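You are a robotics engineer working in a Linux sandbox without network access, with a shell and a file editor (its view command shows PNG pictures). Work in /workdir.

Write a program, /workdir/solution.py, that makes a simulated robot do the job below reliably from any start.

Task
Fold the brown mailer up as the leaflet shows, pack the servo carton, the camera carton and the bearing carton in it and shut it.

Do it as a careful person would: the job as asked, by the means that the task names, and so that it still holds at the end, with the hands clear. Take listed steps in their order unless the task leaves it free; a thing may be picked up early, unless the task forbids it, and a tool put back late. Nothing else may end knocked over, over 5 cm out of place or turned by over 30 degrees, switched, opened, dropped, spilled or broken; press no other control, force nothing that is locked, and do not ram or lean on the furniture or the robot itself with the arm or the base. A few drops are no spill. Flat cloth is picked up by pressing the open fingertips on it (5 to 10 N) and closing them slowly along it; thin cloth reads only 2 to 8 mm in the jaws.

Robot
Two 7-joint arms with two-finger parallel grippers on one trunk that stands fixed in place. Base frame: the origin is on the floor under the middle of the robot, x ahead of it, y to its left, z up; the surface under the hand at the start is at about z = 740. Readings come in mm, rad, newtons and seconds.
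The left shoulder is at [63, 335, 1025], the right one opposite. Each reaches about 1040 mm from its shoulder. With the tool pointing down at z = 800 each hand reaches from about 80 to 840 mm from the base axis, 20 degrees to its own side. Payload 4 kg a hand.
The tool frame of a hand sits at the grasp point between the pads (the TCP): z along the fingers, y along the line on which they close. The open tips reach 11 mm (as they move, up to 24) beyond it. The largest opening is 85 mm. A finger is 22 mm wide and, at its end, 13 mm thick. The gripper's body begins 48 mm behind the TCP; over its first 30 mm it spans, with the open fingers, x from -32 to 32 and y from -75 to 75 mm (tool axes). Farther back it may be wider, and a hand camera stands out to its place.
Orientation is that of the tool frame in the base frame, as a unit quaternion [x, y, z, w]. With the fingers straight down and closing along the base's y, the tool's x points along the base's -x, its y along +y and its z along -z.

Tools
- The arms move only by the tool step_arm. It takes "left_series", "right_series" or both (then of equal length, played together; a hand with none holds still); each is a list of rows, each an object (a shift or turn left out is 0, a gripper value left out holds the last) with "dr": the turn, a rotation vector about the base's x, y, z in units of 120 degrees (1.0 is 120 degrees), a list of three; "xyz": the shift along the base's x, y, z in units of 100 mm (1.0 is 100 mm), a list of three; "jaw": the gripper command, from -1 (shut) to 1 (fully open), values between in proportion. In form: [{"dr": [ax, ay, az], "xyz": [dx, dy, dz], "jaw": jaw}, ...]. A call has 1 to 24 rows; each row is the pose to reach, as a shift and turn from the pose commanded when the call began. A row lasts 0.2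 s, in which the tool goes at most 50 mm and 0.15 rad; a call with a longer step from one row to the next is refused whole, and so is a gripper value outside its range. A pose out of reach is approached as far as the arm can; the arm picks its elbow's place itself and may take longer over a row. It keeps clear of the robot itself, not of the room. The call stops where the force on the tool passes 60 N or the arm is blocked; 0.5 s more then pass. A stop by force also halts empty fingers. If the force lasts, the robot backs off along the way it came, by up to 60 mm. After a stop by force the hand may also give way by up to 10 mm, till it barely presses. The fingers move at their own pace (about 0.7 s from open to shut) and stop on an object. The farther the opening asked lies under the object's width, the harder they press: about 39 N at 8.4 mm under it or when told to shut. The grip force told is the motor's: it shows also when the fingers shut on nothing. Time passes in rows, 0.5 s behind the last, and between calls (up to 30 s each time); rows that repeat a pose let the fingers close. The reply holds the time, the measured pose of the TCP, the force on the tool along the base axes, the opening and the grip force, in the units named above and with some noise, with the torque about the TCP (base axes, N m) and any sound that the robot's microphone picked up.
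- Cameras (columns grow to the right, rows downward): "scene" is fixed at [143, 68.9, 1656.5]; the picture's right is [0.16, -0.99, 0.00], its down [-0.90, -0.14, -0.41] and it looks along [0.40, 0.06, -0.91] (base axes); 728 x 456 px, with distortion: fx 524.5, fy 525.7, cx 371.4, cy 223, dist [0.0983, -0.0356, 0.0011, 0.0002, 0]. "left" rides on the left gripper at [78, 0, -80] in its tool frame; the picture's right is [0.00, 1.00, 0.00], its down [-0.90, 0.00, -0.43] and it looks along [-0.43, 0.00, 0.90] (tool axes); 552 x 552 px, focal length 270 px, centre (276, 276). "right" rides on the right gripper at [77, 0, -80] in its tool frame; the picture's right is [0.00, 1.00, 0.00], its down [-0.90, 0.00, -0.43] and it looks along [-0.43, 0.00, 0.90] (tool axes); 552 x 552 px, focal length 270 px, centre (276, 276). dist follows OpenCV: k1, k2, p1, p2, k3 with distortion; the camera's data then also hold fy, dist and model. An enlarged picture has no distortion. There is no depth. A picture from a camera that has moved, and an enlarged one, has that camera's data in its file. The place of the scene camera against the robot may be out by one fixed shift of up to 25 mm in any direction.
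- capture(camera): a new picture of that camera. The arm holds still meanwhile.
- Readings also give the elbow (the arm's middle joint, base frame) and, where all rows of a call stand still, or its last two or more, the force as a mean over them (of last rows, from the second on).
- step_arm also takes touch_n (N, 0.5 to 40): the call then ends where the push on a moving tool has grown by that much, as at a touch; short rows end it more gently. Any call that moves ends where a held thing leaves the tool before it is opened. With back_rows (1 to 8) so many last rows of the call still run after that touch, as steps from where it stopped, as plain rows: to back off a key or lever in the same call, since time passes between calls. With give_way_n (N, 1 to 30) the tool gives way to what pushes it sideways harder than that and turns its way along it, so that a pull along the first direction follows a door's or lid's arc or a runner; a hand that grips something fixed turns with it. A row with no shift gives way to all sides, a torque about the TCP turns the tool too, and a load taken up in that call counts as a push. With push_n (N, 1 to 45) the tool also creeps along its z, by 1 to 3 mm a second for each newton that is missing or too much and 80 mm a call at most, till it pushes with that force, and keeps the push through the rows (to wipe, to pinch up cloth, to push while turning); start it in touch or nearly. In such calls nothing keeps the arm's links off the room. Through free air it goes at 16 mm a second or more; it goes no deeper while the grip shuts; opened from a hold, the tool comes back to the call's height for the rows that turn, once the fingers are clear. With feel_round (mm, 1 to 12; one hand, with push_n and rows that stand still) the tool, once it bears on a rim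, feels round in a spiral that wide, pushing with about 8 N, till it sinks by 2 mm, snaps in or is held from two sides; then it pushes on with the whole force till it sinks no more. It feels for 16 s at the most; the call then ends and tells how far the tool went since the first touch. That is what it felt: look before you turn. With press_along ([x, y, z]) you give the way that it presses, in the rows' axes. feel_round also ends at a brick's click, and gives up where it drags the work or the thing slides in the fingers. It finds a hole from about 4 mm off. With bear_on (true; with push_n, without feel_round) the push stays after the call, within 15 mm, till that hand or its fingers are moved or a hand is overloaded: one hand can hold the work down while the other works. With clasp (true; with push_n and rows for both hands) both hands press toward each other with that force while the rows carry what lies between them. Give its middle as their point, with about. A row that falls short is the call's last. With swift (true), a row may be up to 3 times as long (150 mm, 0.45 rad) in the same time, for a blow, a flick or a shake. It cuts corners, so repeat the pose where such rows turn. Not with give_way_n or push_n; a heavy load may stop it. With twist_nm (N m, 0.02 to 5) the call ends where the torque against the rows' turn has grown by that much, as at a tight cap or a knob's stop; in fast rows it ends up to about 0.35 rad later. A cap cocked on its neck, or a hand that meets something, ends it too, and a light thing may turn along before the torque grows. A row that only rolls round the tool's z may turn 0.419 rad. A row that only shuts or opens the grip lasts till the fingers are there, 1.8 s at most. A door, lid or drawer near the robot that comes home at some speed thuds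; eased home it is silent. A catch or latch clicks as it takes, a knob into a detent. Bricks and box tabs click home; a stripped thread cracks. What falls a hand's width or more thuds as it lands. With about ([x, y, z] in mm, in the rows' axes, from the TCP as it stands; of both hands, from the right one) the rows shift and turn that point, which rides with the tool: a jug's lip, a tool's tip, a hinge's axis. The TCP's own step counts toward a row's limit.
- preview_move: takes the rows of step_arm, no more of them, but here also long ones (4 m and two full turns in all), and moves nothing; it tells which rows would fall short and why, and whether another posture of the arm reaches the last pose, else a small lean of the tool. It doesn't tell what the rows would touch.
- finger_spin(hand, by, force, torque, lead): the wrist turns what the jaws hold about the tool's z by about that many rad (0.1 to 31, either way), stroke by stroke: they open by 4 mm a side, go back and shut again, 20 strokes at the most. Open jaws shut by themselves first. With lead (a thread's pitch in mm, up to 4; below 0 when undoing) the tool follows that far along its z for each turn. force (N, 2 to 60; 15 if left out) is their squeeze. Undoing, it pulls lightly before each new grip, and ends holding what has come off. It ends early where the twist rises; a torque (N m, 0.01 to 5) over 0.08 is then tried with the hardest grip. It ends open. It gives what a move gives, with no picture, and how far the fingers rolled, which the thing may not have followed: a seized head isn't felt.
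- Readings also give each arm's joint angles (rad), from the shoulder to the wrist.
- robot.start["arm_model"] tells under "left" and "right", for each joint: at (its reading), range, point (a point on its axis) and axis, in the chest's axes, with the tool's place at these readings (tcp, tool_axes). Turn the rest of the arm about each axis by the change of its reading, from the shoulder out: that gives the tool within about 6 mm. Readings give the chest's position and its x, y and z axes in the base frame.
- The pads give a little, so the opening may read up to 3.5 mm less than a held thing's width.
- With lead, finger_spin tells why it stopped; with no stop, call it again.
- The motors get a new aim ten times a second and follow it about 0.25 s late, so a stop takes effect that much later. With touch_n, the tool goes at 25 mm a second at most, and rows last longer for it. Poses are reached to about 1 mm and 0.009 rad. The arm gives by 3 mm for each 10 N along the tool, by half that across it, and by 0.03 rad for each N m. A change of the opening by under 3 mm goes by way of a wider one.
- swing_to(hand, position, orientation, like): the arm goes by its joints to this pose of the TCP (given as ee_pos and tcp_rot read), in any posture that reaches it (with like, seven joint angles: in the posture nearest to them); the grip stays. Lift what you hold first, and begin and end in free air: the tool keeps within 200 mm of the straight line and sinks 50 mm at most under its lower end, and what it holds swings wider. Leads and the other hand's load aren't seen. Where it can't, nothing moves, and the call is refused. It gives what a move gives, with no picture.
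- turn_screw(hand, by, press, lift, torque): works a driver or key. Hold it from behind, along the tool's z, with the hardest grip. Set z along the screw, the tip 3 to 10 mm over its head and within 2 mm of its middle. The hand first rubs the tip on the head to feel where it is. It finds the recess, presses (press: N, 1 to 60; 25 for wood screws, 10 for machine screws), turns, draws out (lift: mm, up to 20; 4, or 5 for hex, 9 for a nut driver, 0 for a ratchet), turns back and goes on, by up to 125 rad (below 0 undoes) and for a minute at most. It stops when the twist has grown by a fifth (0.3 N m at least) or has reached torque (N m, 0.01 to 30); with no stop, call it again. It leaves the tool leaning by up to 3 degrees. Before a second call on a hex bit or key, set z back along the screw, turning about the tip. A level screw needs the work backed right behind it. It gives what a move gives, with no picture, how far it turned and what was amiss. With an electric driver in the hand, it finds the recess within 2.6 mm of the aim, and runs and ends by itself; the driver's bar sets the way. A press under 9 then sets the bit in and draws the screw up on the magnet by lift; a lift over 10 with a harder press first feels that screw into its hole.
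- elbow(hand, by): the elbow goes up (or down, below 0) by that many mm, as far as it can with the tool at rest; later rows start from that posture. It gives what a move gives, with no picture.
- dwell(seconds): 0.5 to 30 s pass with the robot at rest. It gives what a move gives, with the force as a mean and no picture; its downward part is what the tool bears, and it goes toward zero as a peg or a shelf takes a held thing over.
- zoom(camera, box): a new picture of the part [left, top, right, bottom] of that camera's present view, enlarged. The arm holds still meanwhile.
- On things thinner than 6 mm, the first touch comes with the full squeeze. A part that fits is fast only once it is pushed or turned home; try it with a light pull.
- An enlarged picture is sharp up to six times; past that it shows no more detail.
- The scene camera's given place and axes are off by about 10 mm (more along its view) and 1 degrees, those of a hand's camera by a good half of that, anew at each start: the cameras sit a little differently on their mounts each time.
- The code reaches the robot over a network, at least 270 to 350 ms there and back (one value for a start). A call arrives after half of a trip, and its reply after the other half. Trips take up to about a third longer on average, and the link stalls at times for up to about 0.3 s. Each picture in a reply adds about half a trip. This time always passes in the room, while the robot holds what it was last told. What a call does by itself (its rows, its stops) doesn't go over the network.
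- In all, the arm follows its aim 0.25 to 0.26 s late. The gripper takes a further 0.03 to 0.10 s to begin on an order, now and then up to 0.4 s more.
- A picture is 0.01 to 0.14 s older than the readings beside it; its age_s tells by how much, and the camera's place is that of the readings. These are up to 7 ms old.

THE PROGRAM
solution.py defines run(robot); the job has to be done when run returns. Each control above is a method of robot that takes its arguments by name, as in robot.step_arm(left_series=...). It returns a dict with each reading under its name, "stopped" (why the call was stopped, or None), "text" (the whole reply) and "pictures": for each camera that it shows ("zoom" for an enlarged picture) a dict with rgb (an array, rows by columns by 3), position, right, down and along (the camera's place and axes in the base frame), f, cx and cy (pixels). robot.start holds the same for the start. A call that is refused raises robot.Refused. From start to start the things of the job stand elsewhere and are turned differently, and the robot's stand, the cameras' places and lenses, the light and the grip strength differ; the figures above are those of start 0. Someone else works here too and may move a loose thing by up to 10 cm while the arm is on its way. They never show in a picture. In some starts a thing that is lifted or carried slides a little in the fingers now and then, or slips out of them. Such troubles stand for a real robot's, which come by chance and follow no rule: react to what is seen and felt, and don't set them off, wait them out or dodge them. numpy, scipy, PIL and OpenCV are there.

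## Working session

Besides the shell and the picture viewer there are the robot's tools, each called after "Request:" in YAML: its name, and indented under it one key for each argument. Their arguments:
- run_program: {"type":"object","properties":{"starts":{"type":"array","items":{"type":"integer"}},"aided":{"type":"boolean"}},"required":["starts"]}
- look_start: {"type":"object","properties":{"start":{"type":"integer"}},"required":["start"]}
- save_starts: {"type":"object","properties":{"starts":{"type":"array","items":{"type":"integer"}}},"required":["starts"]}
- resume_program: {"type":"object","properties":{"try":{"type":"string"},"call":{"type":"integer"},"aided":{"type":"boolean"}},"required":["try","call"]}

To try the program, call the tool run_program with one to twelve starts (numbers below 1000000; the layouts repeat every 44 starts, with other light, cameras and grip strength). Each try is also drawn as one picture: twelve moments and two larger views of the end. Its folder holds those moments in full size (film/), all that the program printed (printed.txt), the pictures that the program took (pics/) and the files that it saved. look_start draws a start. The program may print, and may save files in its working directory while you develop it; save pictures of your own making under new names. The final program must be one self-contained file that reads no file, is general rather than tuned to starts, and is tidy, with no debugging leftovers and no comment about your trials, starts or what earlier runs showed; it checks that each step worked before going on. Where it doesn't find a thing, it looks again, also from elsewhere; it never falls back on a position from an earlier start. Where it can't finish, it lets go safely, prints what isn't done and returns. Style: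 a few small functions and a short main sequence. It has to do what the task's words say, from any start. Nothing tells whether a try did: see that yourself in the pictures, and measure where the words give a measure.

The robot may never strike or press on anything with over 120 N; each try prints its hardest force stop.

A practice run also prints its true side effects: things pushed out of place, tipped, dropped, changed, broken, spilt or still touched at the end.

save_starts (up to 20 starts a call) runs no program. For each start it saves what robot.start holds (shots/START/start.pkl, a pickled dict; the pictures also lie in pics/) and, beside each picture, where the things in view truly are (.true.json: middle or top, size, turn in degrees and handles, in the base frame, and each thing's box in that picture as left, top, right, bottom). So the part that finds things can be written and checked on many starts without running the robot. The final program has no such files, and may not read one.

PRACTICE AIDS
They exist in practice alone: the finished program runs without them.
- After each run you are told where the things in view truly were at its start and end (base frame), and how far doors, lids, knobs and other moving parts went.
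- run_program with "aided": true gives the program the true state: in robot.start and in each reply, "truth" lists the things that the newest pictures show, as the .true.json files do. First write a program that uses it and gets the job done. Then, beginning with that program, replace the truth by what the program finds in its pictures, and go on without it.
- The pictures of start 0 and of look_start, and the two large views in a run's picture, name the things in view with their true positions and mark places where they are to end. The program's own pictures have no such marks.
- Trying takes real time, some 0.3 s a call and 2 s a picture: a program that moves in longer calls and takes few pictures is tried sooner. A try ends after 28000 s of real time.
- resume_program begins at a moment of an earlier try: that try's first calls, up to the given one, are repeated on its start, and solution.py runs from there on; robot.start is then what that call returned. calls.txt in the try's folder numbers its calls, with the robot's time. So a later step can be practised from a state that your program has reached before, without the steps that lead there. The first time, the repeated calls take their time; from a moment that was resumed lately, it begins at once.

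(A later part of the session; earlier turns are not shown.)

```bash
cd /workdir/dev/src; cat c_hands.py d_plan.py e_look.py
```

```text
# ---------------------------------------------------------------- moving

UPPER_ARM, FOREARM = 421, 314


def tip_length(gap):
    """How far the fingertips reach beyond the tool's origin."""
    return np.interp(gap, [0, 21, 43, 64, 85], [24.1, 24.1, 22, 17.9, 11.2])


def tool_axes(q):
    return turn((-q[4], q[3], 0)) @ turn((0, 0, q[5])) @ np.diag([1, -1, -1])


def wrist(q):
    return q[:3] - 334 * tool_axes(q)[:, 2]


def shoulder(side):
    return vec(60, 335 * side, 1025) - TABLE


def arm_line(side, q, out=70):
    """Shoulder, elbow, wrist and fingertips at this pose, with the elbow swung out by this angle."""
    reach = wrist(q) - shoulder(side)
    length, ahead = np.clip(np.linalg.norm(reach), 200, 730), unit(reach)
    along = (length ** 2 + UPPER_ARM ** 2 - FOREARM ** 2) / (2 * length)
    aside = turn(-side * out * ahead) @ unit(vec(0, 0, 1) - ahead[2] * ahead)
    elbow = shoulder(side) + along * ahead + np.sqrt(UPPER_ARM ** 2 - along ** 2) * aside
    return np.array([shoulder(side), elbow, wrist(q), q[:3]])


def posture(side, q):
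    """The joint angles at this pose, with the elbow out so far that the wrist can roll both ways."""
    def joints(out):
        links = np.array([(0, 0, 1), *map(unit, np.diff(arm_line(side, q, out), axis=0))])
        hinges = [vec(0, 1, 0), *np.cross(links[:-1], links[1:]), -tool_axes(q)[:, 1]]
        twists = [np.arctan2(np.cross(a, b) @ link, a @ b) for a, b, link in zip(hinges, hinges[1:], links)]
        bends = np.arccos((links[:-1] * links[1:]).sum(1))
        return np.degrees(np.insert(twists * vec(-side, side, side, side), (1, 2, 3), bends))
    return min(map(joints, (70, 80, 90, 55, 40)), key=lambda angles: max(abs(angles[6]), 165))


class Hand:
    """One arm, moved through fingertip poses."""

    def __init__(self, rig, name):
        self.rig, self.name, self.side = rig, name, SIDE[name]
        self.other = None
        self.bearing, self.post = 0, None
        self.load, self.taken_at = None, None
        self.aim = pose(0, 0, 0, gap=min(self.reading('opening'), 85))
        self.sync()

    def reading(self, key):
        return self.rig.reply[f'{self.name}_{key}']

    def joints(self):
        return np.degrees(self.reading('joint angles'))

    def force(self):
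        return vec(*(self.rig.reply.get(f'{self.name}_mean force') or self.reading('wrist_force')))

    def is_free(self):
        return np.linalg.norm(self.force()) < 2.5

    def tool_frame(self, q):
        axes = tool_axes(q)
        return q[:3] + self.origin() - axes[:, 2] * tip_length(q[6]), axes

    def origin(self):
        return TABLE + self.rig.cameras[self.name].error[6:]

    def measured(self):
        axes = Rotation.from_quat(self.reading('tcp_rot')).as_matrix()
        back, gap = -axes[:, 2], self.aim[6]
        slant = max(np.hypot(*back[:2]), 1e-9)
        lean = back[:2] / slant * np.degrees(np.arctan2(slant, back[2]))
        x, y, _ = turn((-lean[1], lean[0], 0)).T @ axes[:, 0]
        tip = self.reading('ee_pos') - self.origin() - back * tip_length(gap)
        return pose(*tip, *lean, np.degrees(np.arctan2(y, x)), gap)

    def is_at(self, q, within=6):
        return abs(wrap(self.measured() - q))[:6].max() < within

    def sync(self):
        self.aim = self.measured()

    def rows(self, way, mm):
        """The way cut into steps of at most so many mm."""
        rows, start = [], self.aim
        for end in way:
            end = pose(*end[:5], start[5] + wrap(end[5] - start[5]), end[6])
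            length = np.linalg.norm(self.tool_frame(end)[0] - self.tool_frame(start)[0])
            angle = np.hypot(*(end - start)[3:5]) + abs(end - start)[5]
            rows += list(np.linspace(start, end, int(max(length / mm, angle / 8)) + 2)[1:])
            start = end
        return rows

    def play(self, rows, **options):
        origin, axes = self.tool_frame(self.aim)
        series = [{'xyz': list((position - origin) / 100),
                   'dr': list(Rotation.from_matrix(turned @ axes.T).as_rotvec(degrees=True) / 120),
                   'jaw': float(np.clip(q[6] / 42.5 - 1, -1, 1))}
                  for q, (position, turned) in zip(rows, map(self.tool_frame, rows))]
        self.aim = rows[-1]
        return self.rig.call('step_arm', **{f'{self.name}_series': series}, **options)['stopped']

    def move(self, *way, mm=45, rest=0, sync=True):
        """Goes through the poses and rests for so many rows. With sync off, the way goes on
        from the pose last asked for, which keeps up a push."""
        if sync and self.is_free():
            self.sync()
        rows = self.rows(way, mm)
        rows += rows[-1:] * max(rest, mm > 30)
        stops = 0
        while rows:
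            some, rows = rows[:24], rows[24:]
            why = self.play(some)
            if why:
                self.sync()
                self.check_grip()
                stops += 1
                row = re.search(r'row (\d+)', why)
                if stops > 3 or not row or not ('held thing' in why or self.other.name in why):
                    raise Failed(f'the {self.name} hand was {why}')
                rows = self.rows(some[int(row.group(1)) - 1:] + rows, 45)
            self.other.keep_bearing(renew=bool(why))
        if self.is_free() and not self.is_at(self.aim, 4):
            self.sync()

    def lower(self, q):
        """Goes down to this pose, or to just over what the fingers or their load meet before."""
        if self.play(self.rows([q], 5), touch_n=6):
            self.sync()
            self.move(self.aim + shift(z=2 + .3 * self.force()[2]), sync=False)
            self.sync()

    def check_grip(self):
        if self.load and abs(self.reading('opening') - self.taken_at[6]) > 4:
            self.rig.cartons[self.load].spot[:2] = self.aim[:2]
            raise Failed(f'the {self.load} carton is not in the fingers')

    def placed(self, q):
        """A pose that is given in the mailer's frame, mirrored for the right hand."""
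        return self.rig.mailer.at(*(q * vec(1, self.side, 1, 1, self.side, self.side, 1)))

    def work(self, *way, sync=False, **options):
        self.move(*map(self.placed, way), sync=sync, **options)

    def rise(self, height):
        self.sync()
        if self.aim[2] < height - 3:
            self.move(self.aim + shift(z=height - self.aim[2]))

    def travel(self, q, height=0):
        """Goes to a pose by way of this height, and there takes the posture that suits the pose."""
        self.let_go()
        self.rise(height or q[2])
        end = q + shift(z=max(height - q[2], 0))
        joints = posture(self.side, end)
        if abs(joints - self.joints())[6] > 110:
            self.unwind(joints[6])
        self.move(end)
        if not self.is_at(end):
            self.move(end, rest=2)
        if not self.is_at(end):
            raise Failed(f'the {self.name} hand falls short of its aim')
        if abs(joints - self.joints()).max() > 15:
            self.swing(end)
        if height > q[2]:
            self.move(q)

    def swing(self, q):
        """Goes to a pose in free air and to its usual posture, however the arm was wound before."""
        position, axes = self.tool_frame(q)
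        self.rig.call('swing_to', hand=self.name, position=list(position), like=list(np.radians(posture(self.side, q))),
                      orientation=list(Rotation.from_matrix(axes).as_quat()))
        self.sync()

    def unwind(self, roll):
        """Rolls the wrist to this angle; where there is no room for that, nearer to the shoulder."""
        for _ in range(3):
            by = self.side * (posture(self.side, self.aim)[6] - roll)
            try:
                return self.swing(self.aim + pose(0, 0, 0, azimuth=by))
            except Failed:
                self.move(self.aim + shift(*90 * unit(shoulder(self.side)[:2] - self.aim[:2]), 15))

    def lower_elbow(self):
        """Takes the elbow well out, which keeps the wrist from straightening."""
        by = TABLE[2] + arm_line(self.side, self.aim, 85)[1, 2] - self.reading('elbow')[2]
        if by < -30:
            self.rig.call('elbow', hand=self.name, by=by)

    def bear(self, force):
        """Presses down, and keeps pressing while the other hand works."""
        self.play([self.aim] * 6, push_n=force, press_along=[0, 0, -1], bear_on=True)
        self.bearing = force

    def keep_bearing(self, renew=False):
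        if self.bearing and (renew or self.force()[2] < .6 * self.bearing):
            self.sync()
            if self.aim[2] < self.post[2] - 10:
                raise Failed(f'the {self.name} hand has slipped off the mailer')
            self.bear(self.bearing)

    def let_go(self):
        """Takes the fingers straight up from what they press on."""
        if self.bearing:
            self.bearing, self.post = 0, None
            self.rig.call('step_arm', **{f'{self.name}_series': [{'xyz': [0, 0, .4]}]})
            self.sync()

    def view(self):
        return self.rig.view(self.name)


class Rig:
    """The robot, its newest readings and what it knows of the mailer."""

    def __init__(self, robot):
        self.robot, self.reply = robot, robot.start
        self.cameras = {name: Camera() for name in ('left', 'right', 'scene')}
        self.left, self.right = self.hands = Hand(self, 'left'), Hand(self, 'right')
        self.left.other, self.right.other = self.right, self.left
        self.mailer, self.cartons, self.table, self.station = Mailer(0, 0, 0), {}, None, None
        self.clicks = 0

    def call(self, tool, **arguments):
        try:
            reply = getattr(self.robot, tool)(**arguments)
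        except self.robot.Refused as why:
            raise Failed(f'{tool} was refused: {why}') from None
        if 'left_ee_pos' in reply:
            self.reply = reply
        self.clicks += 'click' in reply['text']
        return reply

    def wait(self, seconds):
        self.call('dwell', seconds=seconds)

    def view(self, camera):
        return View(self.call('capture', camera=camera)['pictures'][camera], self.cameras[camera])


# ---------------------------------------------------------------- choosing where to work

def strain(side, poses, spots):
    """By how many mm these poses in the mailer's frame lie beyond an arm's easy reach."""
    wrists = place([wrist(pose(*q)) for q in poses], spots)
    reach = np.linalg.norm(wrists - shoulder(side), axis=-1)
    return np.max([265 - reach, reach - 700, 175 - wrists[..., 0], 0 * reach], 0).max(-1)


class Table:
    """Where things can stand on the mat, and where the blank has room, which is also off its front edge."""

    def __init__(self, mat, front):
        self.mat = filled(mat, 21)
        self.support = depth_in(self.mat)
        self.room = depth_in(self.mat | (abs(MAP[..., 0] - (front + 180) / 2) < (front - 140) / 2))
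        self.sides_place = place_for_sides(self)
        self.back_place = place_for_back(self, self.sides_place)

    @staticmethod
    def lack(depth, points, spots):
        """By how many mm these points in the mailer's frame lack 8 mm of this support or room."""
        found = read(depth, cells(place([(x, y, 0) for x, y in points], np.reshape(spots, (-1, 3)))), True)
        return np.maximum(8 - found, 0).max(1)


BLANK_CORNERS = [(x, s * y) for s in (1, -1) for x, y in (
    (-112, 100), (-94, 132), (-46, 213), (0, 214), (46, 213), (120, 130), (187, 129), (260, 66), (266, 0))]


def place_for_sides(table):
    """Where the sides are folded and the mailer is packed and shut."""
    spots = grid(range(430, 530, 5), range(60, 280, 5), (8, 12, 16))
    cost = (table.lack(table.support, [(-52, 87), (-52, -87), (-24, 238), (-24, -238)], spots)
            + table.lack(table.room, [(50, 214), (50, -214), (150, 130), (150, -130), (130, 0)], spots)
            + strain(1, [(33, 82, 15, -37)], spots)
            + strain(-1, [(19, -10, 80, -8), (-9, 16, 80, -8), (94, -15, 150, 0, -22), (-22, -15, 124, 0, -8)], spots)
            + table.lack(table.support, [(-60, -345), (60, -345)], spots) * .15
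            + abs(spots - (465, 145, 12)) @ (.08, .03, .3))
    return spots[cost.argmin()]


def place_for_back(table, near):
    """Where the back wall is raised, which needs room beyond the tuck."""
    spots = grid(range(320, 480, 5), range(40, 290, 10), range(0, 50, 5))
    cost = (table.lack(table.support, [(-45, 87), (-45, -87), (-30, -190), (300, -30), (300, 50)], spots)
            + table.lack(table.room, BLANK_CORNERS, spots)
            + strain(1, [(284, 10, 0), (-98, 15, 108, -26)], spots)
            + strain(-1, [(5, -10, 0), (0, -190, 0, 0, -25)], spots)
            + abs(spots - (430, near[1], 5)) @ (.03, .05, .1))
    return spots[cost.argmin()]


def way_between(table, start, end):
    """Places through which the blank gets from one place to another, brushing against the least."""
    def way(bow, turning):
        share = np.linspace(0, 1, 13)[:, None]
        middles = np.array([place([(60, 0, 0)], spot)[0, :2] for spot in (start, end)])
        middle = middles[0] + share * (middles[1] - middles[0]) + sin(180 * share) * bow
        yaw = start[2] + share * turning
        return np.hstack([middle - 60 * np.hstack([cos(yaw), sin(yaw)]), yaw])

    def cost(option):
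        spots = way(*option)
        return (table.lack(table.room, BLANK_CORNERS, spots).sum() + table.lack(table.support, [(30, 0)], spots).sum()
                + strain(-1, [(-53, 0, 50)], spots).max() + .05 * np.hypot(*option[0]) + .2 * abs(option[1]))

    short = wrap(end[2] - start[2])
    turnings = [short, short - 360 * np.sign(short)] if abs(short) > 90 else [short]
    return way(*min(itertools.product(grid(range(-100, 61, 20), range(-100, 101, 20)), turnings), key=cost))


def crowding(hand, work, hold):
    """By how many mm the arms come too near each other at these poses in the mailer's frame."""
    lines = [arm_line(side, hand.rig.mailer.at(*q)) for side, q in ((hand.side, work), (-hand.side, hold))]
    ones, others = (np.linspace(line[:-1], line[1:], 12).reshape(-1, 3) for line in lines)
    return max(140 - np.linalg.norm(ones[:, None] - others, axis=2).min(), 0)


def roles_for_front(rig):
    """The hand that folds the front wall, and the pose in which the other holds the blank meanwhile."""
    def post(y, lean):
        return pose(0, y, 2 + 11 * sin(lean), 0, lean * np.sign(y), 90 * np.sign(y), 65)

    def cost(option):
        hand, y, lean = option
        s, spot = np.sign(y), rig.mailer.spot
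        lifting = [(pose(x, -30 * s, z), pose(30, -27 * s, 0, 4, 18 * s)) for x, z in ((-130, 0), (-130, 90), (-70, 50))]
        sweeping = [(pose(x, -45 * s, z), post(y, lean)) for x, z in ((-120, 20), (-50, 50), (-20, 25))]
        return (sum(strain(hand.side, [work], spot) + strain(-hand.side, [hold], spot) + crowding(hand, work, hold)
                    for work, hold in lifting + sweeping)
                + 3 * rig.table.lack(rig.table.support, [(-40, y * 1.05), (40, y * 1.05)], spot)[0]
                - .1 * abs(y) + .1 * lean)

    hand, y, lean = min(itertools.product(rig.hands, (180, -180, 150, -150), (0, 20)), key=cost)
    return hand, post(-hand.side * y, lean)


def easy_azimuth(hand, poses):
    """The azimuth, as near 180 as may be, that keeps the wrist off its stop at these poses."""
    def winding(azimuth):
        return max(158, *[abs(posture(hand.side, hand.placed(pose(*q[:3], azimuth=azimuth)))[6]) for q in poses])

    return min((180, 165, 195, 150, 210), key=winding)


def parking(table, cartons, spots):
    """New places for the cartons that lie where the blank goes on these spots or the hands work."""
    blank = np.array([(x, y, 0) for x, y in BLANK_CORNERS[:9] + BLANK_CORNERS[:8:-1]])
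    hands = (place(grid((-170, -110), (-50, 50), [0])[[0, 1, 3, 2]], spots[0]),
             place(grid((-100, 100), (-245, 245), [0])[[0, 1, 3, 2]], spots[-1]))
    clear = -depth_in(patches([*place(blank, spots), *hands]))
    reach = np.linalg.norm(MAP + (0, 0, 345) - shoulder(-1), axis=2)
    ease = np.min([clear - 40, table.support - 28, 700 - reach, reach - 280, MAP[..., 0] - 230], 0)
    places, moves = {name: carton.spot for name, carton in cartons.items()}, {}
    for name in sorted(places, key=lambda name: ease.flat[distance_to(places[name]).argmin()]):
        here = distance_to(places[name])
        apart = np.min([distance_to(spot) for other, spot in places.items() if other != name], 0) - 80
        if min(apart.flat[here.argmin()], clear.flat[here.argmin()] - 40, 700 - reach.flat[here.argmin()]) < 0:
            best = (np.minimum(np.minimum(ease, apart), 12) - .02 * here).argmax()
            places[name] = moves[name] = MAP.reshape(-1, 3)[best]
    return moves


# ---------------------------------------------------------------- finding things

OVERLOOK = pose(60, 20, 250, 0, 25, gap=85)  # from here a hand sees into the mailer, over its upright lid
LOOKOUT = pose(110, 100, 150, 0, 35, -90)  # from here it sees the mailer's back and side
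NEARBY = grid(range(-120, 121, 8), range(-120, 121, 8), range(-32, 33, 4))
ANYWHERE = grid(range(220, 660, 12), range(-100, 420, 12), range(-180, 180, 6))


def home(hand):
    return pose(370, 185 + 285 * hand.side, 280, gap=85)


def views_around(hand):
    """Pictures of the table from three sides."""
    s, views = hand.side, []
    for q in (pose(420, 130 + 110 * s, 150, 0, 25 * s, 180, 85), pose(430, 130 - 20 * s, 230, 0, 0, -90 * s, 85),
              pose(520, 130 + 150 * s, 260, -15, 0, 0, 85)):
        hand.travel(q)
        views.append(hand.view())
    hand.travel(home(hand))
    return views


def survey(rig):
    """Finds the blank, calibrates the cameras on it, and maps the mat."""
    rig.cameras = {name: Camera() for name in rig.cameras}
    for hand in rig.hands:
        hand.swing(home(hand))
    views = [rig.view('scene'), *views_around(rig.left), *views_around(rig.right)]
    mailer = rig.mailer = Mailer(0, 0, 0)
    mailer.spot = search(views[0:1] + views[2::3], mailer, ANYWHERE)
    if fit(views, mailer, list(rig.cameras.values()), (24, 20, 14, 14, 8, 8, 4, 3, 3))[0] < .7:
        raise Failed('the blank is not found')
    learn_casts(views, mailer)
    rig.table = Table(*mat_seen(views, mailer))


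def locate(rig, views, spot):
    """Takes the mailer's place from these views if they show it well near this spot."""
    trial = Mailer(*spot, rig.mailer.angles)
    trial.expected = rig.mailer.expected
    matched, doubt = fit(views, trial)
    if matched < .5 or doubt > 2.5:
        return False
    rig.mailer.spot, rig.mailer.angles = trial.spot, trial.angles
    return True


def look(rig, views):
    """Updates the mailer's place: from the first view if that will do, else by a search in all cameras."""
    if not locate(rig, views[:1], rig.mailer.spot):
        views = views + [rig.view(name) for name, camera in rig.cameras.items()
                         if camera not in [view.camera for view in views]]
        if not any(locate(rig, views, search(views, rig.mailer, spots))
                   for spots in (rig.mailer.spot + NEARBY, ANYWHERE)):
            raise Failed('the mailer is not seen')


def approach(hand, q, height=0):
    """Brings the hand over a pose in the mailer's frame, and looks where the mailer is now."""
    rig, q = hand.rig, q + shift(z=max(height - q[2], 0))
    before = rig.mailer.spot
    hand.travel(hand.placed(q))
    view = hand.view()
    look(rig, [view])
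    if not rig.mailer.near(before, 20, 6):
        raise Failed('the mailer has been moved')
    if not rig.mailer.near(before, 3, 1):
        hand.work(q)
    return view


def confirm(hand, crease, usual, least, steady=False):
    """Looks at a crease that has been folded; fails if it stands at less than the least angle.
    With steady, it also fails if the mailer has slid away from the folding finger."""
    rig, before = hand.rig, hand.rig.mailer.spot
    views = [hand.view(), rig.view('scene')]
    rig.mailer.expect({crease: usual}, 5)
    with contextlib.suppress(Failed):
        look(rig, views)
    rig.mailer.expect({crease: likeliest_angle(views, rig.mailer, rig.table, crease, usual)}, 5)
    look(rig, views)
    if rig.mailer.angles[crease] < least:
        raise Failed(f'the {crease} crease stands at {rig.mailer.angles[crease]:.0f} degrees')
    if steady and not rig.mailer.near(before, 9, 5):
        raise Failed('the mailer has slid away')


def seek_carton(hand, name, views):
    """Updates a carton's place from these views, or else from further ones."""
    rig = hand.rig
    likely = (rig.table.support > -30) * (distance_to(shoulder(hand.side)) < 850)
    if name in rig.cartons:
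        likely = likely * np.where(distance_to(rig.cartons[name].spot) < 130, 1, .6)
    carton = find_carton(views, rig.mailer, name, likely)
    for x, y in ((360, -100), (480, 100), (480, -200), (330, 200)):
        if carton is None:
            hand.travel(pose(x, y, 280, gap=85))
            carton = find_carton([hand.view()], rig.mailer, name, likely)
    if carton is None:
        raise Failed(f'the {name} carton is not found')
    rig.cartons[name] = carton
```

```bash
cd /workdir/dev/src; cat f_cartons.py h_main.py
```

```text
# ---------------------------------------------------------------- handling the cartons

def direction_to(hand, spot):
    x, y = spot[:2] - shoulder(hand.side)[:2]
    return np.degrees(np.arctan2(y, x))


def obstruction(mailer, q):
    """How many edge points of the mailer's upright panels lie where the open hand is at this pose."""
    rim = place(mailer.rim(), mailer.spot)
    x, y, z = ((rim[rim[:, 2] > 25] - q[:3]) @ tool_axes(q)).T
    fingers, body = (abs(x) < 18) & (abs(y) < 75) & (z < 0), (abs(x) < 45) & (abs(y) < 85) & (z < -55)
    return (fingers | body | (abs(x - 70) < 40) & (abs(y) < 35) & (z < -70)).sum()


def grip_on(hand, name, any_side):
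    """The easiest pose in which to grip a carton; its gap is the carton's width there."""
    def cost(option):
        quarter, lean = option
        off = wrap(yaw + 90 * quarter - direction_to(hand, vec(x, y)))
        return (abs(off + 20) + lean + 4 * strain(hand.side, [grip(*option)], (0, 0, 0))
                + 50 * obstruction(hand.rig.mailer, grip(*option)))

    def grip(quarter, lean):
        return Frame(x, y, yaw + 90 * quarter).at(0, 0, height - 10.5, -lean, gap=(width, length)[quarter % 2])

    length, width, height = CARTONS[name]
    x, y, yaw = hand.rig.cartons[name].spot
    quarters = range(0, 4, 1 if any_side or length == width else 2)
    return grip(*min(itertools.product(quarters, (8, 16, 24, 32) if any_side else [14]), key=cost))


def is_packed(rig, name):
    return rig.mailer.angles['left outer'] > 80 and (abs(rig.mailer.local(rig.cartons[name].spot)) < (50, 85)).all()


def pick(hand, name, any_side=False):
    """Takes a carton up, once it is seen to lie still from high up and from close above."""
    cartons, still = hand.rig.cartons, 0
    for _ in range(8):
        before = cartons[name].spot
        hand.travel(with_gap(grip_on(hand, name, any_side), 85) + shift(z=30 if still else 85))
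        seek_carton(hand, name, [hand.view()])
        if is_packed(hand.rig, name):
            raise Failed(f'the {name} carton has fallen into the mailer')
        still = still + 1 if cartons[name].near(before, 12, 360) else 0
        if still == 2:
            break
    else:
        raise Failed(f'the {name} carton does not stay in its place')
    grip = grip_on(hand, name, any_side)
    hand.travel(with_gap(grip, grip[6] + 18) + shift(z=25))
    hand.move(with_gap(grip, grip[6] + 18), mm=10)
    hand.move(with_gap(grip, grip[6] - 10), rest=3)
    hand.load, hand.taken_at = name, grip
    hand.check_grip()
    hand.rise(grip[2] + 40)
    hand.check_grip()


def set_down(hand, q):
    """Lowers the held carton to this pose and lets go of it."""
    width = hand.reading('opening')
    hand.move(with_gap(q, width - 10) + shift(z=22), mm=20)
    hand.check_grip()
    hand.load = None
    hand.lower(with_gap(q, width - 10))
    hand.move(with_gap(hand.aim, width + 5), rest=2, sync=False)
    hand.rise(40)


def park(hand, name, spot):
    pick(hand, name, any_side=True)
    z, lean = hand.taken_at[2] + .5, np.hypot(*hand.taken_at[3:5])
    q = Frame(*spot[:2], direction_to(hand, spot) - 15).at(0, 0, z, -lean, gap=hand.aim[6])
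    hand.travel(q + shift(z=40))
    set_down(hand, q)
    hand.rise(90)
    hand.rig.cartons[name] = Frame(*spot)


def make_room(rig):
    """Moves the cartons that lie where the mailer is to go."""
    hand, table = rig.right, rig.table
    for _ in range(5):
        go_home(hand)
        views = [hand.view()]
        for name in CARTONS:
            seek_carton(hand, name, views)
        ways = [way_between(table, *ends) for ends in ((rig.mailer.spot, table.back_place),
                                                       (table.back_place, table.sides_place))]
        moves = parking(table, rig.cartons, np.vstack(ways))
        if not moves:
            return
        for name, spot in moves.items():
            park(hand, name, spot)
    raise Failed('the cartons stay in the way')


def fetch(hand, name, y):
    """Carries a carton low over the table to the mailer's front, where it is easy to take up again if it slips."""
    rig, mailer = hand.rig, hand.rig.mailer
    if hand.aim[2] > 200:
        hand.travel(hand.placed(pose(-20, 250, 240, gap=85)))
    easier_place = parking(rig.table, rig.cartons, [mailer.spot]).get(name)
    if easier_place is not None and mailer.local(rig.cartons[name].spot)[0] > -60:
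        park(hand, name, easier_place)
    pick(hand, name)
    (here_x, here_y), z, held = mailer.local(hand.aim[:3]), hand.aim[2], hand.aim[6]
    if hand.side * here_y > 110:
        hand.travel(hand.placed(pose(np.clip(here_x, -96, -20), 220, z, -14, gap=held)))
        hand.work(pose(-96, 150, z, -14, gap=held))
    hand.travel(mailer.at(-96, y, z, -14, gap=held))
    approach(hand, pose(-96, hand.side * y, 85, -14, gap=held))
    hand.check_grip()


def find_packed(hand, name):
    """A carton's x and y in the mailer's frame, and how far the carton reaches from there along both."""
    rig, view = hand.rig, approach(hand, OVERLOOK)
    floor = patches([place([(-40, -70, 0), (40, -70, 0), (40, 70, 0), (-40, 70, 0)], rig.mailer.spot)])
    carton = find_carton([view], rig.mailer, name, floor)
    if carton is None:
        rig.cartons[name] = Frame(*rig.mailer.at(-100, 0, 0)[:3])
        raise Failed(f'the {name} carton is not in the mailer')
    rig.cartons[name] = carton
    corners = place(carton_corners(name), (0, 0, carton.spot[2] - rig.mailer.spot[2]))
    return *rig.mailer.local(carton.spot), *corners.max(0)[:2]


def pull_back(hand, x, y, half_y):
    """Closes the fingers on a carton that lies in the tuck's way, and slides it toward the back wall."""
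    mailer, y = hand.rig.mailer, np.clip(y, -14, 14)
    over = mailer.at(max(x, -24), y, 0, -8, gap=min(2 * half_y + 14, 75))
    hand.travel(over + shift(z=100), 240)
    hand.move(over + shift(z=50), mm=20)
    hand.lower(over + shift(z=6))
    hand.move(with_gap(hand.aim, 28), rest=3, sync=False)
    hand.move(mailer.at(10, y, hand.aim[2], -8, gap=28), mm=8, sync=False)
    hand.move(with_gap(hand.aim, hand.reading('opening') + 5), rest=2, sync=False)
    hand.rise(40)
    hand.move(mailer.at(-15, 0, 100, -8, gap=hand.aim[6]))


def put_in(hand, name, y, z, lean=0):
    """Lets a carton go this high in the mailer, where the fingers clear the walls and its neighbours."""
    mailer, entry = hand.rig.mailer, np.clip(y, -14, 14)
    retire(hand.other)
    if not is_packed(hand.rig, name):
        fetch(hand, name, entry)
        hand.move(*[mailer.at(8, entry, height, -14, gap=hand.aim[6]) for height in (85, 65)], mm=25)
        set_down(hand, mailer.at(15, y, hand.taken_at[2] + z, -14, lean))
        hand.move(mailer.at(-15, 0, 100, -14, gap=hand.aim[6]))
    for tries_left in (2, 1, 0):
        x, y, half_x, half_y = find_packed(hand, name)
        if x - half_x > -38 or not tries_left:
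            return
        pull_back(hand, x, y, half_y)


def slide_aside(hand, name, side):
    """Pushes a packed carton along the floor till it lies near a side wall, which the wing must still pass."""
    def finger(y, z):
        return hand.rig.mailer.at(x, side * y, z, -12)

    clear = hand.rig.mailer.at(-15, 0, 100, -12)
    for tries_left in (3, 2, 1, 0):
        x, y, _, half = find_packed(hand, name)
        if side * y + half > 65 or not tries_left:
            return
        start, end = side * y - half - 19, 56 - 2 * half
        hand.travel(clear, 240)
        hand.move(finger(start, 40), rest=1)
        hand.lower(finger(start, 9))
        hand.move(finger(end, hand.aim[2]), mm=8, rest=1)
        hand.move(finger(end - 3, hand.aim[2]), finger(end - 3, 40), clear)


# ---------------------------------------------------------------- the job

def draw_back(hand):
    """Puts a held carton back, opens the fingers, draws them off the work and takes them home."""
    hand.let_go()
    held, hand.load = hand.load and hand.reading('opening') > hand.aim[6] + 4, None
    if held:
        hand.travel(with_gap(hand.taken_at, hand.aim[6]) + shift(z=35), 100)
        set_down(hand, hand.taken_at + shift(z=1))
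    hand.sync()
    q = with_gap(hand.aim, min(hand.reading('opening') + 12, 85))
    hand.move(q, rest=2)
    hand.move(q - shift(*tool_axes(q)[:, 2] * np.clip(200 - q[2], 0, 50)), mm=20)
    go_home(hand)


def back_off(rig):
    """Clears both hands of the work, the one that holds it down last."""
    for hand in sorted(rig.hands, key=lambda hand: hand.bearing):
        for clear in (draw_back, draw_back, lambda hand: hand.swing(home(hand))):
            try:
                clear(hand)
                break
            except Failed as why:
                print(f'backing off: {why}')


def attempt(rig, step, arguments):
    """Does a step with the mailer in its place; where that fails, backs off and tries again."""
    for tries_left in (4, 3, 2, 1, 0):
        try:
            if rig.station is not None:
                carry(rig.right, rig.station)
            return step(*arguments)
        except Failed as why:
            print(f'{step.__name__}: {why}')
            back_off(rig)
            if not tries_left:
                raise


def move_on(rig):
    """Takes the mailer to the place for the next folds."""
    rig.station = rig.table.sides_place if rig.mailer.angles['back'] > 60 else rig.table.back_place
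    carry(rig.right, rig.station)


def list_steps(rig):
    """The parts of the job, each with the steps that do it."""
    left, right = rig.hands
    ears = [(fold_ear, hand, wall) for hand in rig.hands for wall in ('back', 'front')]
    return {
        'find the blank': [(survey, rig)],
        'raise the front wall': [(make_room, rig), (raise_front, rig)],
        'raise the back wall': [(make_room, rig), (move_on, rig), (raise_back, left)],
        'fold the ears in': [(move_on, rig), *ears, (square_walls, right)],
        'lock the side walls': [(raise_side, right), (raise_side, left), (lock_side, left), (lock_side, right)],
        'pack the servo carton': [(put_in, right, 'servo', -12, 2.5), (slide_aside, right, 'servo', -1)],
        'pack the camera carton': [(put_in, right, 'camera', 36, 16.5, -15), (slide_aside, right, 'camera', 1)],
        'pack the bearing carton': [(put_in, right, 'bearing', -2, 19.5)],
        'fold the wings and the tuck': [(fold_wing, left), (fold_tuck, right), (fold_wing, right)],
        'shut the lid': [(shut, right), (square_ends, right)]}


def run(robot):
    rig = Rig(robot)
    to_do = list_steps(rig)
    try:
        for part, steps in list(to_do.items()):
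            for step, *arguments in steps:
                attempt(rig, step, arguments)
            del to_do[part]
    except Failed:
        print('Not done:', ', '.join(to_do))
    else:
        print('The mailer is folded, packed and shut.')
```

```bash
cd /workdir/dev/src; cat g_fold.py; cat ../debug.py
```

```text
# ---------------------------------------------------------------- folding

def retire(hand):
    """Takes a hand out of the other's way, to the side of the mailer."""
    hand.let_go()
    q = hand.placed(pose(-20, 220, 140, 0, 10))
    if not hand.is_at(q, 15):
        hand.travel(q)


def hold(hand, post, height, force=24):
    """Holds the mailer down with the fingertips at this pose."""
    if not np.array_equal(hand.post, post):
        hand.let_go()
        approach(hand, post, height)
        hand.work(post + shift(z=8), mm=25, sync=True)
        hand.work(post, mm=4)
        hand.bear(force)
        hand.post = post
    hand.keep_bearing()


def hold_floor(hand):
    if not hand.bearing:
        retire(hand.other)
    hold(hand, pose(-8, 15, 5, -4, 15), 130, 34)


def hold_ridge(hand):
    """Takes a fresh hold on the top of a side wall, clear of the lid's way."""
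    def astride(x, y, z):
        return pose(x, y, z, 0, 18, 90, 40)

    if not hand.bearing:
        retire(hand.other)
        retire(hand)
        hand.travel(hand.placed(astride(-25, 220, 140)))
        approach(hand, astride(-25, 105, 100))
        hand.work(astride(-25, 92, 69), mm=25)
    hand.let_go()
    hold(hand, astride(-15, 92, 61), 69, 30)


def lift_edge(hand, edge, out, length, azimuth):
    """Bends a flat panel up by pushing its free edge toward its crease and raising it along an arc."""
    def arc(angle, push):
        inward = length * (1 - cos(angle)) + push * cos(angle) - 11
        height = (length - .3 * push) * sin(angle) - sink * cos(angle)
        return pose(*(edge - vec(*out) * inward), height, azimuth=azimuth)

    push, sink = -7, 1.5
    approach(hand, arc(0, push), 90)
    hand.work(arc(0, push) + shift(z=7), mm=25, rest=1, sync=True)
    hand.sync()
    for _ in range(13):
        hand.work(arc(0, push), mm=3, rest=2)
        against, bearing = hand.force()[:2] @ hand.rig.mailer.along(out[0], out[1] * hand.side), hand.force()[2]
        if against > 13 and (bearing > 3 or sink == 5):
            break
        sink = min(sink + np.clip(6 - bearing, 0, 5) / 3, 5)
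        if bearing > 2 or (sink == 5 and push > -7):
            push = np.clip(push + np.clip(15 - against, 0, 7) / 1.2, 5, 22)
        elif sink == 5:  # the table ends short of the finger, so it feels for it closer to the panel
            push, sink = -2, 1.5
            hand.work(arc(0, -7) + shift(z=6), arc(0, push) + shift(z=6), mm=5, rest=1)
    hand.work(*[arc(angle, push) for angle in range(3, 61, 3)])
    hand.work(arc(60, -5), arc(30, -25))


def raise_front(rig):
    """Lifts the front wall's edge, then sweeps the wall well past upright so that it stays up."""
    def sweep(angle):
        overhang = max(cos(angle), 0)
        x = 62 + 46 * cos(angle) + sin(angle) + 15 * overhang
        return pose(-x, 45 * s, 1 + 46 * sin(angle) - cos(angle) - 8 * overhang, azimuth=azimuth)

    hand, post = roles_for_front(rig)
    s = np.sign(post[1])
    if rig.mailer.angles['front'] < 20:
        hold(hand.other, pose(30, -27 * s, 6, 4, 18 * s, 0), 90, 34)
        lift_edge(hand, (-112, 30 * s), (-1, 0), 61, 180)
        confirm(hand, 'front', 25, 20)
    azimuth = easy_azimuth(hand, [(-130, 45 * s, 20), (-70, 45 * s, 50), (0, 45 * s, 130)])
    hold(hand.other, post, 45)
    approach(hand, sweep(22) + shift(x=-8), 60)
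    hand.work(sweep(22) + shift(x=-8), mm=25, sync=True)
    hand.work(*map(sweep, range(24, 143, 6)), rest=2)
    hand.work(sweep(143), sweep(148))
    rig.wait(15)
    hand.work(*map(sweep, (140, 125, 110, 95, 80, 70)))
    hand.rise(105)
    hand.work(pose(0, 45 * s, 130, azimuth=azimuth, gap=60))
    rig.mailer.expect({'left front ear': -8, 'right front ear': -8}, 4)
    confirm(hand, 'front', 85, 68)
    clear_hands(rig)


def go_home(hand):
    hand.travel(home(hand), max(hand.rig.mailer.rim()[:, 2].max() + 30, 110))


def clear_hands(rig):
    """Takes both hands home, the one that holds the mailer down last."""
    for hand in sorted(rig.hands, key=lambda hand: hand.bearing):
        go_home(hand)


def carry(hand, spot):
    """Drags the mailer to this place, a quarter turn at a time: by its front wall, or by a locked side."""
    rig = hand.rig
    for _ in range(5):
        if rig.mailer.near(spot, 20, 5):
            return
        clear_hands(rig)
        way = way_between(rig.table, rig.mailer.spot, spot)
        way = [Frame(*step) for step in way if abs(step[2] - way[0, 2]) < 100]
        s = min((1, -1), key=lambda s: abs(posture(hand.side, way[len(way) // 2].at(-53, 0, 42, azimuth=90 * s))[6]))
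        locked = rig.mailer.angles[f'{hand.name} outer'] > 80
        pinch = pose(-28, 84.5 * hand.side, 44, -14) if locked else pose(-53, -35 * s, 42, azimuth=90 * s)
        mirrored = pinch * (1, hand.side, 1, 1, 1, hand.side, 1)
        approach(hand, with_gap(mirrored, 45), 100)
        hand.work(with_gap(mirrored, 45), mm=25, sync=True)
        hand.work(mirrored, rest=3)
        hand.work(mirrored + shift(z=8))
        hand.move(*[step.at(*pinch + shift(z=8)) for step in way[1:]], way[-1].at(*pinch), mm=20, sync=False)
        hand.move(way[-1].at(*with_gap(pinch, 30)), rest=2)
        hand.rise(110)
        rig.mailer.spot = way[-1].spot
        look(rig, [hand.view()])
    raise Failed('the mailer does not stay where it is put')


def raise_back(hand):
    """Lifts the tuck, pinches it and swings the lid with the back wall well past upright."""
    def arc(angle, gap=0):
        lean = -np.clip((angle - 85) / 2.2, 0, 26)
        radius = 160.2 + np.interp(angle, [0, 10, 45, 95, 135], [0, 2, 0, 0, 5])
        return pose(51 + radius * cos(angle) + 27 * sin(lean), 15, 1 + radius * sin(angle) + 27 * cos(lean),
                    lean, 0, -90, gap)

    rig, angles = hand.rig, hand.rig.mailer.angles
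    first = np.clip(angles['back'] + .6 * angles['lid'], 0, 85)
    straddle = arc(first, 60) + shift(x=27 * cos(first), z=-17 * cos(first))
    if first + angles['tuck'] < 23:
        hold(hand.other, pose(5, -12, 5, -4, 15), 90, 34)
        lift_edge(hand, (266, 10), (1, 0), 54.6, 180)
        confirm(hand, 'tuck', 28, 23)
    hold(hand.other, pose(0, 190, 6.6, 0, 25, -90, 65), 90)
    approach(hand, straddle, straddle[2] + 90)
    hand.work(straddle, mm=25, sync=True)
    hand.work(arc(first, 60), mm=5)
    hand.work(arc(first), rest=3)
    hand.work(*[arc(angle) for angle in (3, 6, 9, 12, 16, *range(20, 143, 7), 144, 149) if angle > first])
    rig.wait(20)
    hand.work(*map(arc, range(132, 84, -7)))
    hand.work(arc(86, 60), rest=2, sync=True)
    hand.rise(245)
    hand.work(pose(-10, 15, 245, azimuth=-90, gap=60))
    rig.mailer.expect({'lid': 7, 'tuck': 0, 'left wing': 0, 'right wing': 0}, 4)
    confirm(hand, 'back', 82, 72)
    clear_hands(rig)


def fold_ear(hand, wall):
    """Sweeps the ear of the front or back wall in over the floor with a leaning finger."""
    def sweep(angle, off=1):
        out, inward = vec(0, 1), vec(-s * sin(82), 0)
        x, y = ((s * 54, 92.6) + (30 * cos(angle) + off * sin(angle)) * out
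                + (30 * sin(angle) - off * cos(angle)) * inward)
        return pose(x + s * 11 * np.clip(3 * cos(angle), -1, 1), y, 17, 0, 45)

    s, crease = 1 if wall == 'back' else -1, f'{hand.name} {wall} ear'
    hold_floor(hand.other)
    approach(hand, sweep(0, 19) + shift(y=50), 110)
    hand.work(sweep(0, 19) + shift(y=50, z=30), sweep(0, 19), sync=True)
    hand.lower_elbow()
    hand.work(*map(sweep, np.linspace(0, 155, 20)))
    hand.rig.wait(8)
    hand.work(*map(sweep, np.linspace(155, 90, 5)), sweep(90, 36))
    hand.work(sweep(90, 36) + shift(y=40, z=50), sync=True)
    hand.rig.mailer.expect({wall: 76}, 5)
    confirm(hand, crease, 88, 55, steady=True)


def square_walls(hand):
    """Pushes the front and back walls upright again, as folding the ears leans them out."""
    def tip(x, y, z):
        return pose(x, y, z, 0, 45)

    hold_floor(hand.other)
    approach(hand, tip(-88, 72, 90))
    hand.work(tip(-88, 72, 40), sync=True)
    hand.work(tip(-61, 72, 40), mm=6, rest=1)
    hand.work(tip(-88, 72, 40), tip(-88, 170, 70), tip(125, 190, 110), tip(125, 112, 110), sync=True)
    hand.work(tip(54, 112, 110), mm=10, rest=1, sync=True)
    hand.work(tip(100, 112, 110), tip(100, 190, 110), mm=15, sync=True)
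    hand.rig.mailer.expect({'front': 86}, 3)
    retire(hand)
    confirm(hand, 'back', 82, 72)


def raise_side(hand):
    """Lifts the side's inner wall, pinches it and pulls the outer wall up by it."""
    def arc(angle, gap=0):
        ridge = (angle + 90) / 2
        return pose(-10, 87.2 + 60.6 * cos(angle) + 5.4 * cos(ridge), 29 + 58.6 * sin(angle) + 5.4 * sin(ridge),
                    gap=gap)

    hold_floor(hand.other)
    if hand.rig.mailer.angles[f'{hand.name} inner'] < 18:
        lift_edge(hand, (-24, 212), (0, 1), 61.5, -90)
        confirm(hand, f'{hand.name} inner', 25, 18)
    approach(hand, pose(-10, 181, 11, gap=70), 70)
    hand.work(pose(-10, 181, 11, gap=70), mm=25, sync=True)
    hand.work(arc(0, 70), mm=5)
    hand.work(arc(0), rest=3)
    hand.work(*map(arc, range(5, 91, 5)), rest=2)
    hand.work(arc(75), arc(60), arc(60, 50), rest=2)
    hand.rise(140)
    retire(hand)
    confirm(hand, f'{hand.name} outer', 42, 30)


def roll_side(hand):
    """Pushes the side upright, and rolls the inner wall over the ears with one finger while
    the other backs the outer wall."""
    def fork(out, z, lean, gap=0):
        return pose(-8, 87.2 + out + gap / 2 * cos(lean), z - gap / 2 * sin(lean), 0, lean, gap=gap)

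    def rolled(angle):
        lean, behind = np.interp(angle, [60, 90, 135, 170], [40, 30, 15, 0]), np.interp(angle, [40, 60], [11.3, 0])
        out = -5.4 * sin(angle / 2) - 35 * sin(angle) + cos(angle) + behind * cos(lean)
        z = 61.6 + 5.4 * cos(angle / 2) + 35 * cos(angle) + sin(angle) - behind * sin(lean)
        room = np.interp(angle, [90, 135], [9, 1.5])
        return fork(out, z, lean, np.interp(angle, [15, 55], [0, 1]) * (room - out) / cos(lean))

    approach(hand, fork(135, 50, 40), 150)
    hand.work(fork(135, 50, 40), sync=True)
    hand.work(*[fork(10 + 101 * cos(angle), 101 * sin(angle) - 7, 40) for angle in range(35, 91, 5)], rest=1)
    hand.lower_elbow()
    hand.work(*map(rolled, np.linspace(4, 180, 48)), rest=1)
    hand.work(with_gap(rolled(180), 0), rest=3)
    hand.lower_elbow()


def lock_side(hand):
    """Rolls the side in, then presses its ridge down and squeezes it till the tab clicks into the floor."""
    def astride(x, z, lean, gap):
        return pose(x, 88.2 - gap / 2, z, lean, gap=gap)

    rig, clicks = hand.rig, hand.rig.clicks
    hold_floor(hand.other)
    roll_side(hand)
    hand.work(astride(-8, 28, 0, 16), astride(33, 32, -37, 16), astride(33, 22, -37, 12), rest=2)
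    for z in range(14, 0, -3):
        hand.work(astride(33, z, -37, 12), mm=2, rest=2)
        if hand.force()[2] > 9:
            break
    for depth in (9, 12, 15):
        squeezed = astride(33, z, -37, 0) + shift(y=-3.7)
        hand.work(astride(33, z, -37, 12), squeezed, rest=4)
        hand.work(squeezed - shift(z=depth), mm=2, rest=1)
        hand.work(astride(33, z - depth, -37, 13), rest=3)
        rig.wait(1)
        if rig.clicks > clicks:
            break
    hand.work(astride(33, 30, -37, 20), astride(-8, 90, 0, 30))
    retire(hand)
    locked = {'front ear': 90, 'back ear': 90, 'outer': 90, 'ridge': 85, 'inner': 95}
    locked = {f'{hand.name} {name}': angle for name, angle in locked.items()} | {'front': 86, 'back': 85}
    rig.mailer.expect(locked, 1)
    confirm(hand, f'{hand.name} outer', 90, 82)
    rig.mailer.expect(locked, .8)


# ---------------------------------------------------------------- shutting

def look_from_behind(hand):
    hold_ridge(hand.other)
    if not hand.is_at(hand.placed(LOOKOUT)):
        hand.travel(hand.placed(LOOKOUT + shift(y=90)))
    approach(hand, LOOKOUT)


def fold_tuck(hand):
    """Pinches the tuck of the upright lid from the side and turns it forward about its crease."""
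    def pinch(angle, gap=0, y=58):
        return pose(58 - 26 * sin(angle), y, 161 + 26 * cos(angle), 0, 90, 90 - angle, gap)

    hold_ridge(hand.other)
    approach(hand, OVERLOOK)
    hand.travel(hand.placed(pinch(0, 80, 150)), 240)
    hand.work(pinch(0, 80), mm=25, sync=True)
    hand.work(pinch(0), rest=3)
    hand.work(*map(pinch, range(4, 113, 6)), rest=1)
    hand.work(*map(pinch, range(104, 51, -6)))
    hand.work(pinch(56, 36), rest=2)
    hand.work(pinch(56, 36, 150), mm=25)
    hand.travel(hand.placed(OVERLOOK))
    confirm(hand, 'tuck', 52, 25)


def fold_wing(hand):
    """Bends a wing of the upright lid forward with one finger while the other backs the lid."""
    def fork(rear, out, gap):
        return pose(rear - gap / 2, 83.2 + out, 105, 0, 60, -90, gap)

    def push(angle):
        pad = (np.interp(angle, [20, 45, 100, 130], (48, 45, 53, 57)) - 38 * sin(angle)
               + np.interp(angle, [75, 100, 130], [11.3, 0, -3]))
        gap = np.interp(angle, [20, 60], [0, 1]) * (np.interp(angle, [100, 140], [69, 58]) - pad)
        return fork(pad + gap, 38 * cos(angle) + sin(angle), gap)

    look_from_behind(hand)
    hand.travel(hand.placed(fork(105, 70, 0)))
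    hand.work(fork(105, 38, 0), sync=True)
    hand.work(*map(push, np.linspace(0, 166, 41)), rest=1)
    hand.rig.wait(.5)
    hand.work(*map(push, np.linspace(158, 74, 10)), fork(77, 80, 50))
    hand.work(LOOKOUT + shift(y=70), sync=True)
    hand.travel(hand.placed(LOOKOUT))
    confirm(hand, f'{hand.name} wing', 90, 75, steady=True)


def shut(hand):
    """Tips the lid forward, guides the tuck in behind the front wall and presses the lid down."""
    def on_lid(slope, along, lean, gap, off=1, tilt=8):
        x = 55 - along * cos(slope) + off * sin(slope) - gap / 2 * cos(lean)
        z = 61.6 + along * sin(slope) + off * cos(slope) + gap / 2 * sin(lean) + 11 * sin(tilt)
        return pose(x, 15, z, lean, tilt, -90, gap)

    def behind(slope, off=1):
        return on_lid(slope, 88, 0, 0, off + 11.3 * sin(slope), np.interp(slope, [45, 80], [8, 22]))

    rig = hand.rig
    look_from_behind(hand)
    rig.station = None
    rig.mailer.expect({'lid': 52}, 5)
    hand.work(behind(96, 17), mm=25)
    hand.work(*map(behind, np.linspace(96, 38, 15)), on_lid(32, 99, 0, 0), rest=1)
    hand.work(on_lid(37, 89, 0, 46), rest=3)
    hand.work(on_lid(37, 70, -18, 36), mm=3, rest=1)
    hand.work(*[on_lid(slope, 70, slope - 55, 36) for slope in range(35, 22, -2)], rest=1)
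    hand.work(on_lid(18, 70, -18, 36), on_lid(14, 70, -5, 40), mm=3, rest=1)
    hand.other.let_go()
    hand.work(on_lid(11, 68, 0, 60), on_lid(7, 66, 0, 60), on_lid(-3, 66, 0, 60), mm=3, rest=2)
    rig.wait(5)
    hand.travel(hand.placed(LOOKOUT))
    rig.mailer.expect({'tuck': 88}, 1.5)
    confirm(hand, 'lid', 92, 85)


def square_ends(hand):
    """Pushes the back and front walls of the shut mailer upright."""
    look_from_behind(hand)
    for off, on, lean in ((84, 63, 25), (-82, -61, 0)):
        clear, pressed = (pose(x, 30, 50, 0, lean, -90) for x in (off, on))
        hand.travel(hand.placed(clear), 110)
        hand.work(pressed, mm=4, rest=2)
        hand.work(clear)
    hand.travel(hand.placed(LOOKOUT))
    hand.rig.mailer.expect({'front': 90, 'back': 90}, 1.5)
    confirm(hand, 'lid', 92, 85)
    clear_hands(hand.rig)


# ================================================================ DEBUG
import pickle, base64, zlib, time
np.set_printoptions(precision=1, suppress=True, linewidth=200)
class D: n = 0; truth = {}; cur = []; rig = None; states = {}
def log(*a):
    with open('log.txt', 'a') as f: print('#%d' % D.n, *a, file=f)
_call = Rig.call
def call(self, tool, **kw):
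    D.n += 1
    r = _call(self, tool, **kw)
    for t in r.get('truth') or []: D.truth[t['name']] = t | {'n': D.n}
    if r.get('stopped') and 'held thing' not in r['stopped']: log('STOP', r['stopped'][:100], *[local(h) for h in self.hands])
    elif r.get('stopped'): log('held-stop')
    if 'left_ee_pos' in r and tool != 'capture':
        with open('trace.pk', 'ab') as f: pickle.dump((D.n, tool, kw, {k: r[k] for k in r if k.startswith(('left_', 'right_', 'stopped'))}), f)
        with open('joints.txt', 'a') as f: print('#%d' % D.n, tool[:5], *['%s %s e%d' % (local(h), np.degrees(h.reading('joint angles')).round().astype(int), h.reading('elbow')[2] - 1025) for h in self.hands], sep=' | ', file=f)
    for l in r['text'].split('\n'):
        if 'heard' in l: log('HEARD', l[:100])
    return r
Rig.call = call
def local(h):
    m = h.rig.mailer; q = h.measured(); return '%s F%s' % (place([(*(q[:2] - m.spot[:2]), q[2])], (0, 0, -m.spot[2]))[0].round().astype(int), h.force().round().astype(int))
def tname(c):
    c = {'front': 'front wall', 'back': 'back wall', 'tuck': 'tuck flap'}.get(c, c)
    return 'brown mailer ' + c.replace('wing', 'lid wing').replace('outer', 'outer wall').replace('inner', 'inner wall').replace('ridge', 'wall top')
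def short(c): return ''.join(w[0] for w in c.split()).upper() + ('' if ' ' in c else c[1])
def tspot():
    t = D.truth.get('brown mailer')
    return None if t is None else vec(*t['centre'][:2], wrap(t['yaw'] + 90))
def angles(rig):
    out = []
    for c in CREASES:
        t = D.truth.get(tname(c)); e = rig.mailer.angles[c]
        if t and D.n - t['n'] < 4 and (abs(t['now']) > 2.5 or abs(e) > 2.5): out.append('%s %.0f/%.0f' % (short(c), t['now'], e))
    return ' '.join(out)
_fit = fit
def fit(views, mailer, *a):
    q = _fit(views, mailer, *a); t = tspot()
    log('  fit', len(views), 'm %.2f d %.1f' % q, mailer.spot, '' if t is None else 'err %s %s' % (wrap(mailer.spot - t), '' if D.n - D.truth['brown mailer']['n'] < 3 else 'old'))
    return q
_confirm = confirm
def confirm(hand, crease, *a, **k):
    try: _confirm(hand, crease, *a, **k)
    finally: log(' confirm', crease, '%.0f' % hand.rig.mailer.angles[crease], '|', angles(hand.rig))
_find = find_carton
def find_carton(views, mailer, name, within):
    c = _find(views, mailer, name, within); t = D.truth.get(name + ' carton')
    log('  carton', name, c and c.spot, 'err', c and t and np.r_[c.spot[:2] - t['centre'][:2], wrap(c.spot[2] - t['yaw'], 90 if name == 'camera' else 180)],
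        t and tspot() is not None and ('in', place([(*(t['centre'][:2] - tspot()[:2]), t['centre'][2] - 740)], (0, 0, -tspot()[2]))[0], t.get('tilt')))
    return c
def state(rig):
    return dict(cams={k: (c.error, c.cast) for k, c in rig.cameras.items()}, m=(rig.mailer.spot, dict(rig.mailer.angles), dict(rig.mailer.expected)),
                cartons={k: c.spot for k, c in rig.cartons.items()}, table=rig.table and dict(vars(rig.table)),
                station=rig.station, hands=[(h.bearing, h.post, h.aim) for h in rig.hands])
def restore(rig, s):
    for k, (e, c) in s['cams'].items(): rig.cameras[k].error, rig.cameras[k].cast = e, c
    rig.mailer.spot, rig.mailer.angles, rig.mailer.expected = s['m']
    rig.cartons = {k: Frame(*v) for k, v in s['cartons'].items()}
    rig.table = Table.__new__(Table); vars(rig.table).update(s['table'])
    rig.station = s.get('station')
    for h, v in zip(rig.hands, s['hands']): h.bearing, h.post, h.aim = v
_steps = list_steps
def list_steps(rig):
    D.rig = rig; steps = sum(_steps(rig).values(), []); D.steps = steps
    if RESUME: D.n = RESUME[0]; restore(rig, pickle.loads(zlib.decompress(base64.b64decode(RESUME[1]))))
    D.k = FIRST
    return {'%d %s' % (k, s[0].__name__): [s] for k, s in list(enumerate(steps))[FIRST:LAST]}
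_attempt = attempt
def attempt(rig, step, arguments, *a):
    log('STEP', D.k, step.__name__, *[getattr(a, 'name', a) for a in arguments if a is not rig], 't=%.0f' % rig.reply['clock'], time.strftime('%H:%M:%S'))
    if D.k: open('state%02d.pk' % D.k, 'wb').write(zlib.compress(pickle.dumps((D.n, state(rig)))))
    D.k += 1
    _attempt(rig, step, arguments, *a)
    if step is survey: log('places', rig.table.back_place, rig.table.sides_place, *[c.error for c in rig.cameras.values()])
_back = back_off
def back_off(rig):
    import sys
    log('FAILED', str(sys.exc_info()[1])[:150], *[local(h) for h in rig.hands], *[np.degrees(h.reading('joint angles')).round() for h in rig.hands])
    D.fails = getattr(D, 'fails', 0) + 1
    if D.fails > MAXFAIL:
        rig.view('scene'); log('angles', angles(rig)); raise StopIteration
    _back(rig)
_run = run
def run(robot):
    try: _run(robot)
    except StopIteration: print('debug stop')
    log('END t=%.0f' % D.rig.reply['clock'], time.strftime('%H:%M:%S'))
_work = Hand.work
def work(self, *way, **k):
    _work(self, *way, **k)
    e = wrap(self.measured() - self.placed(way[-1]))[:6]
    if self.is_free() and abs(e).max() > 8: log('SHORT', self.name, e.round(), self.joints().round())
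Hand.work = work
_pull = pull_back
def pull_back(hand, *a):
    log('PULL', vec(*a)); _pull(hand, *a)
_lower = Hand.lower
def lower(self, q):
    _lower(self, q)
    if self.aim[2] > q[2] + 1: log('LOWER', '%.1f over' % (self.aim[2] - q[2]), local(self))
Hand.lower = lower
```

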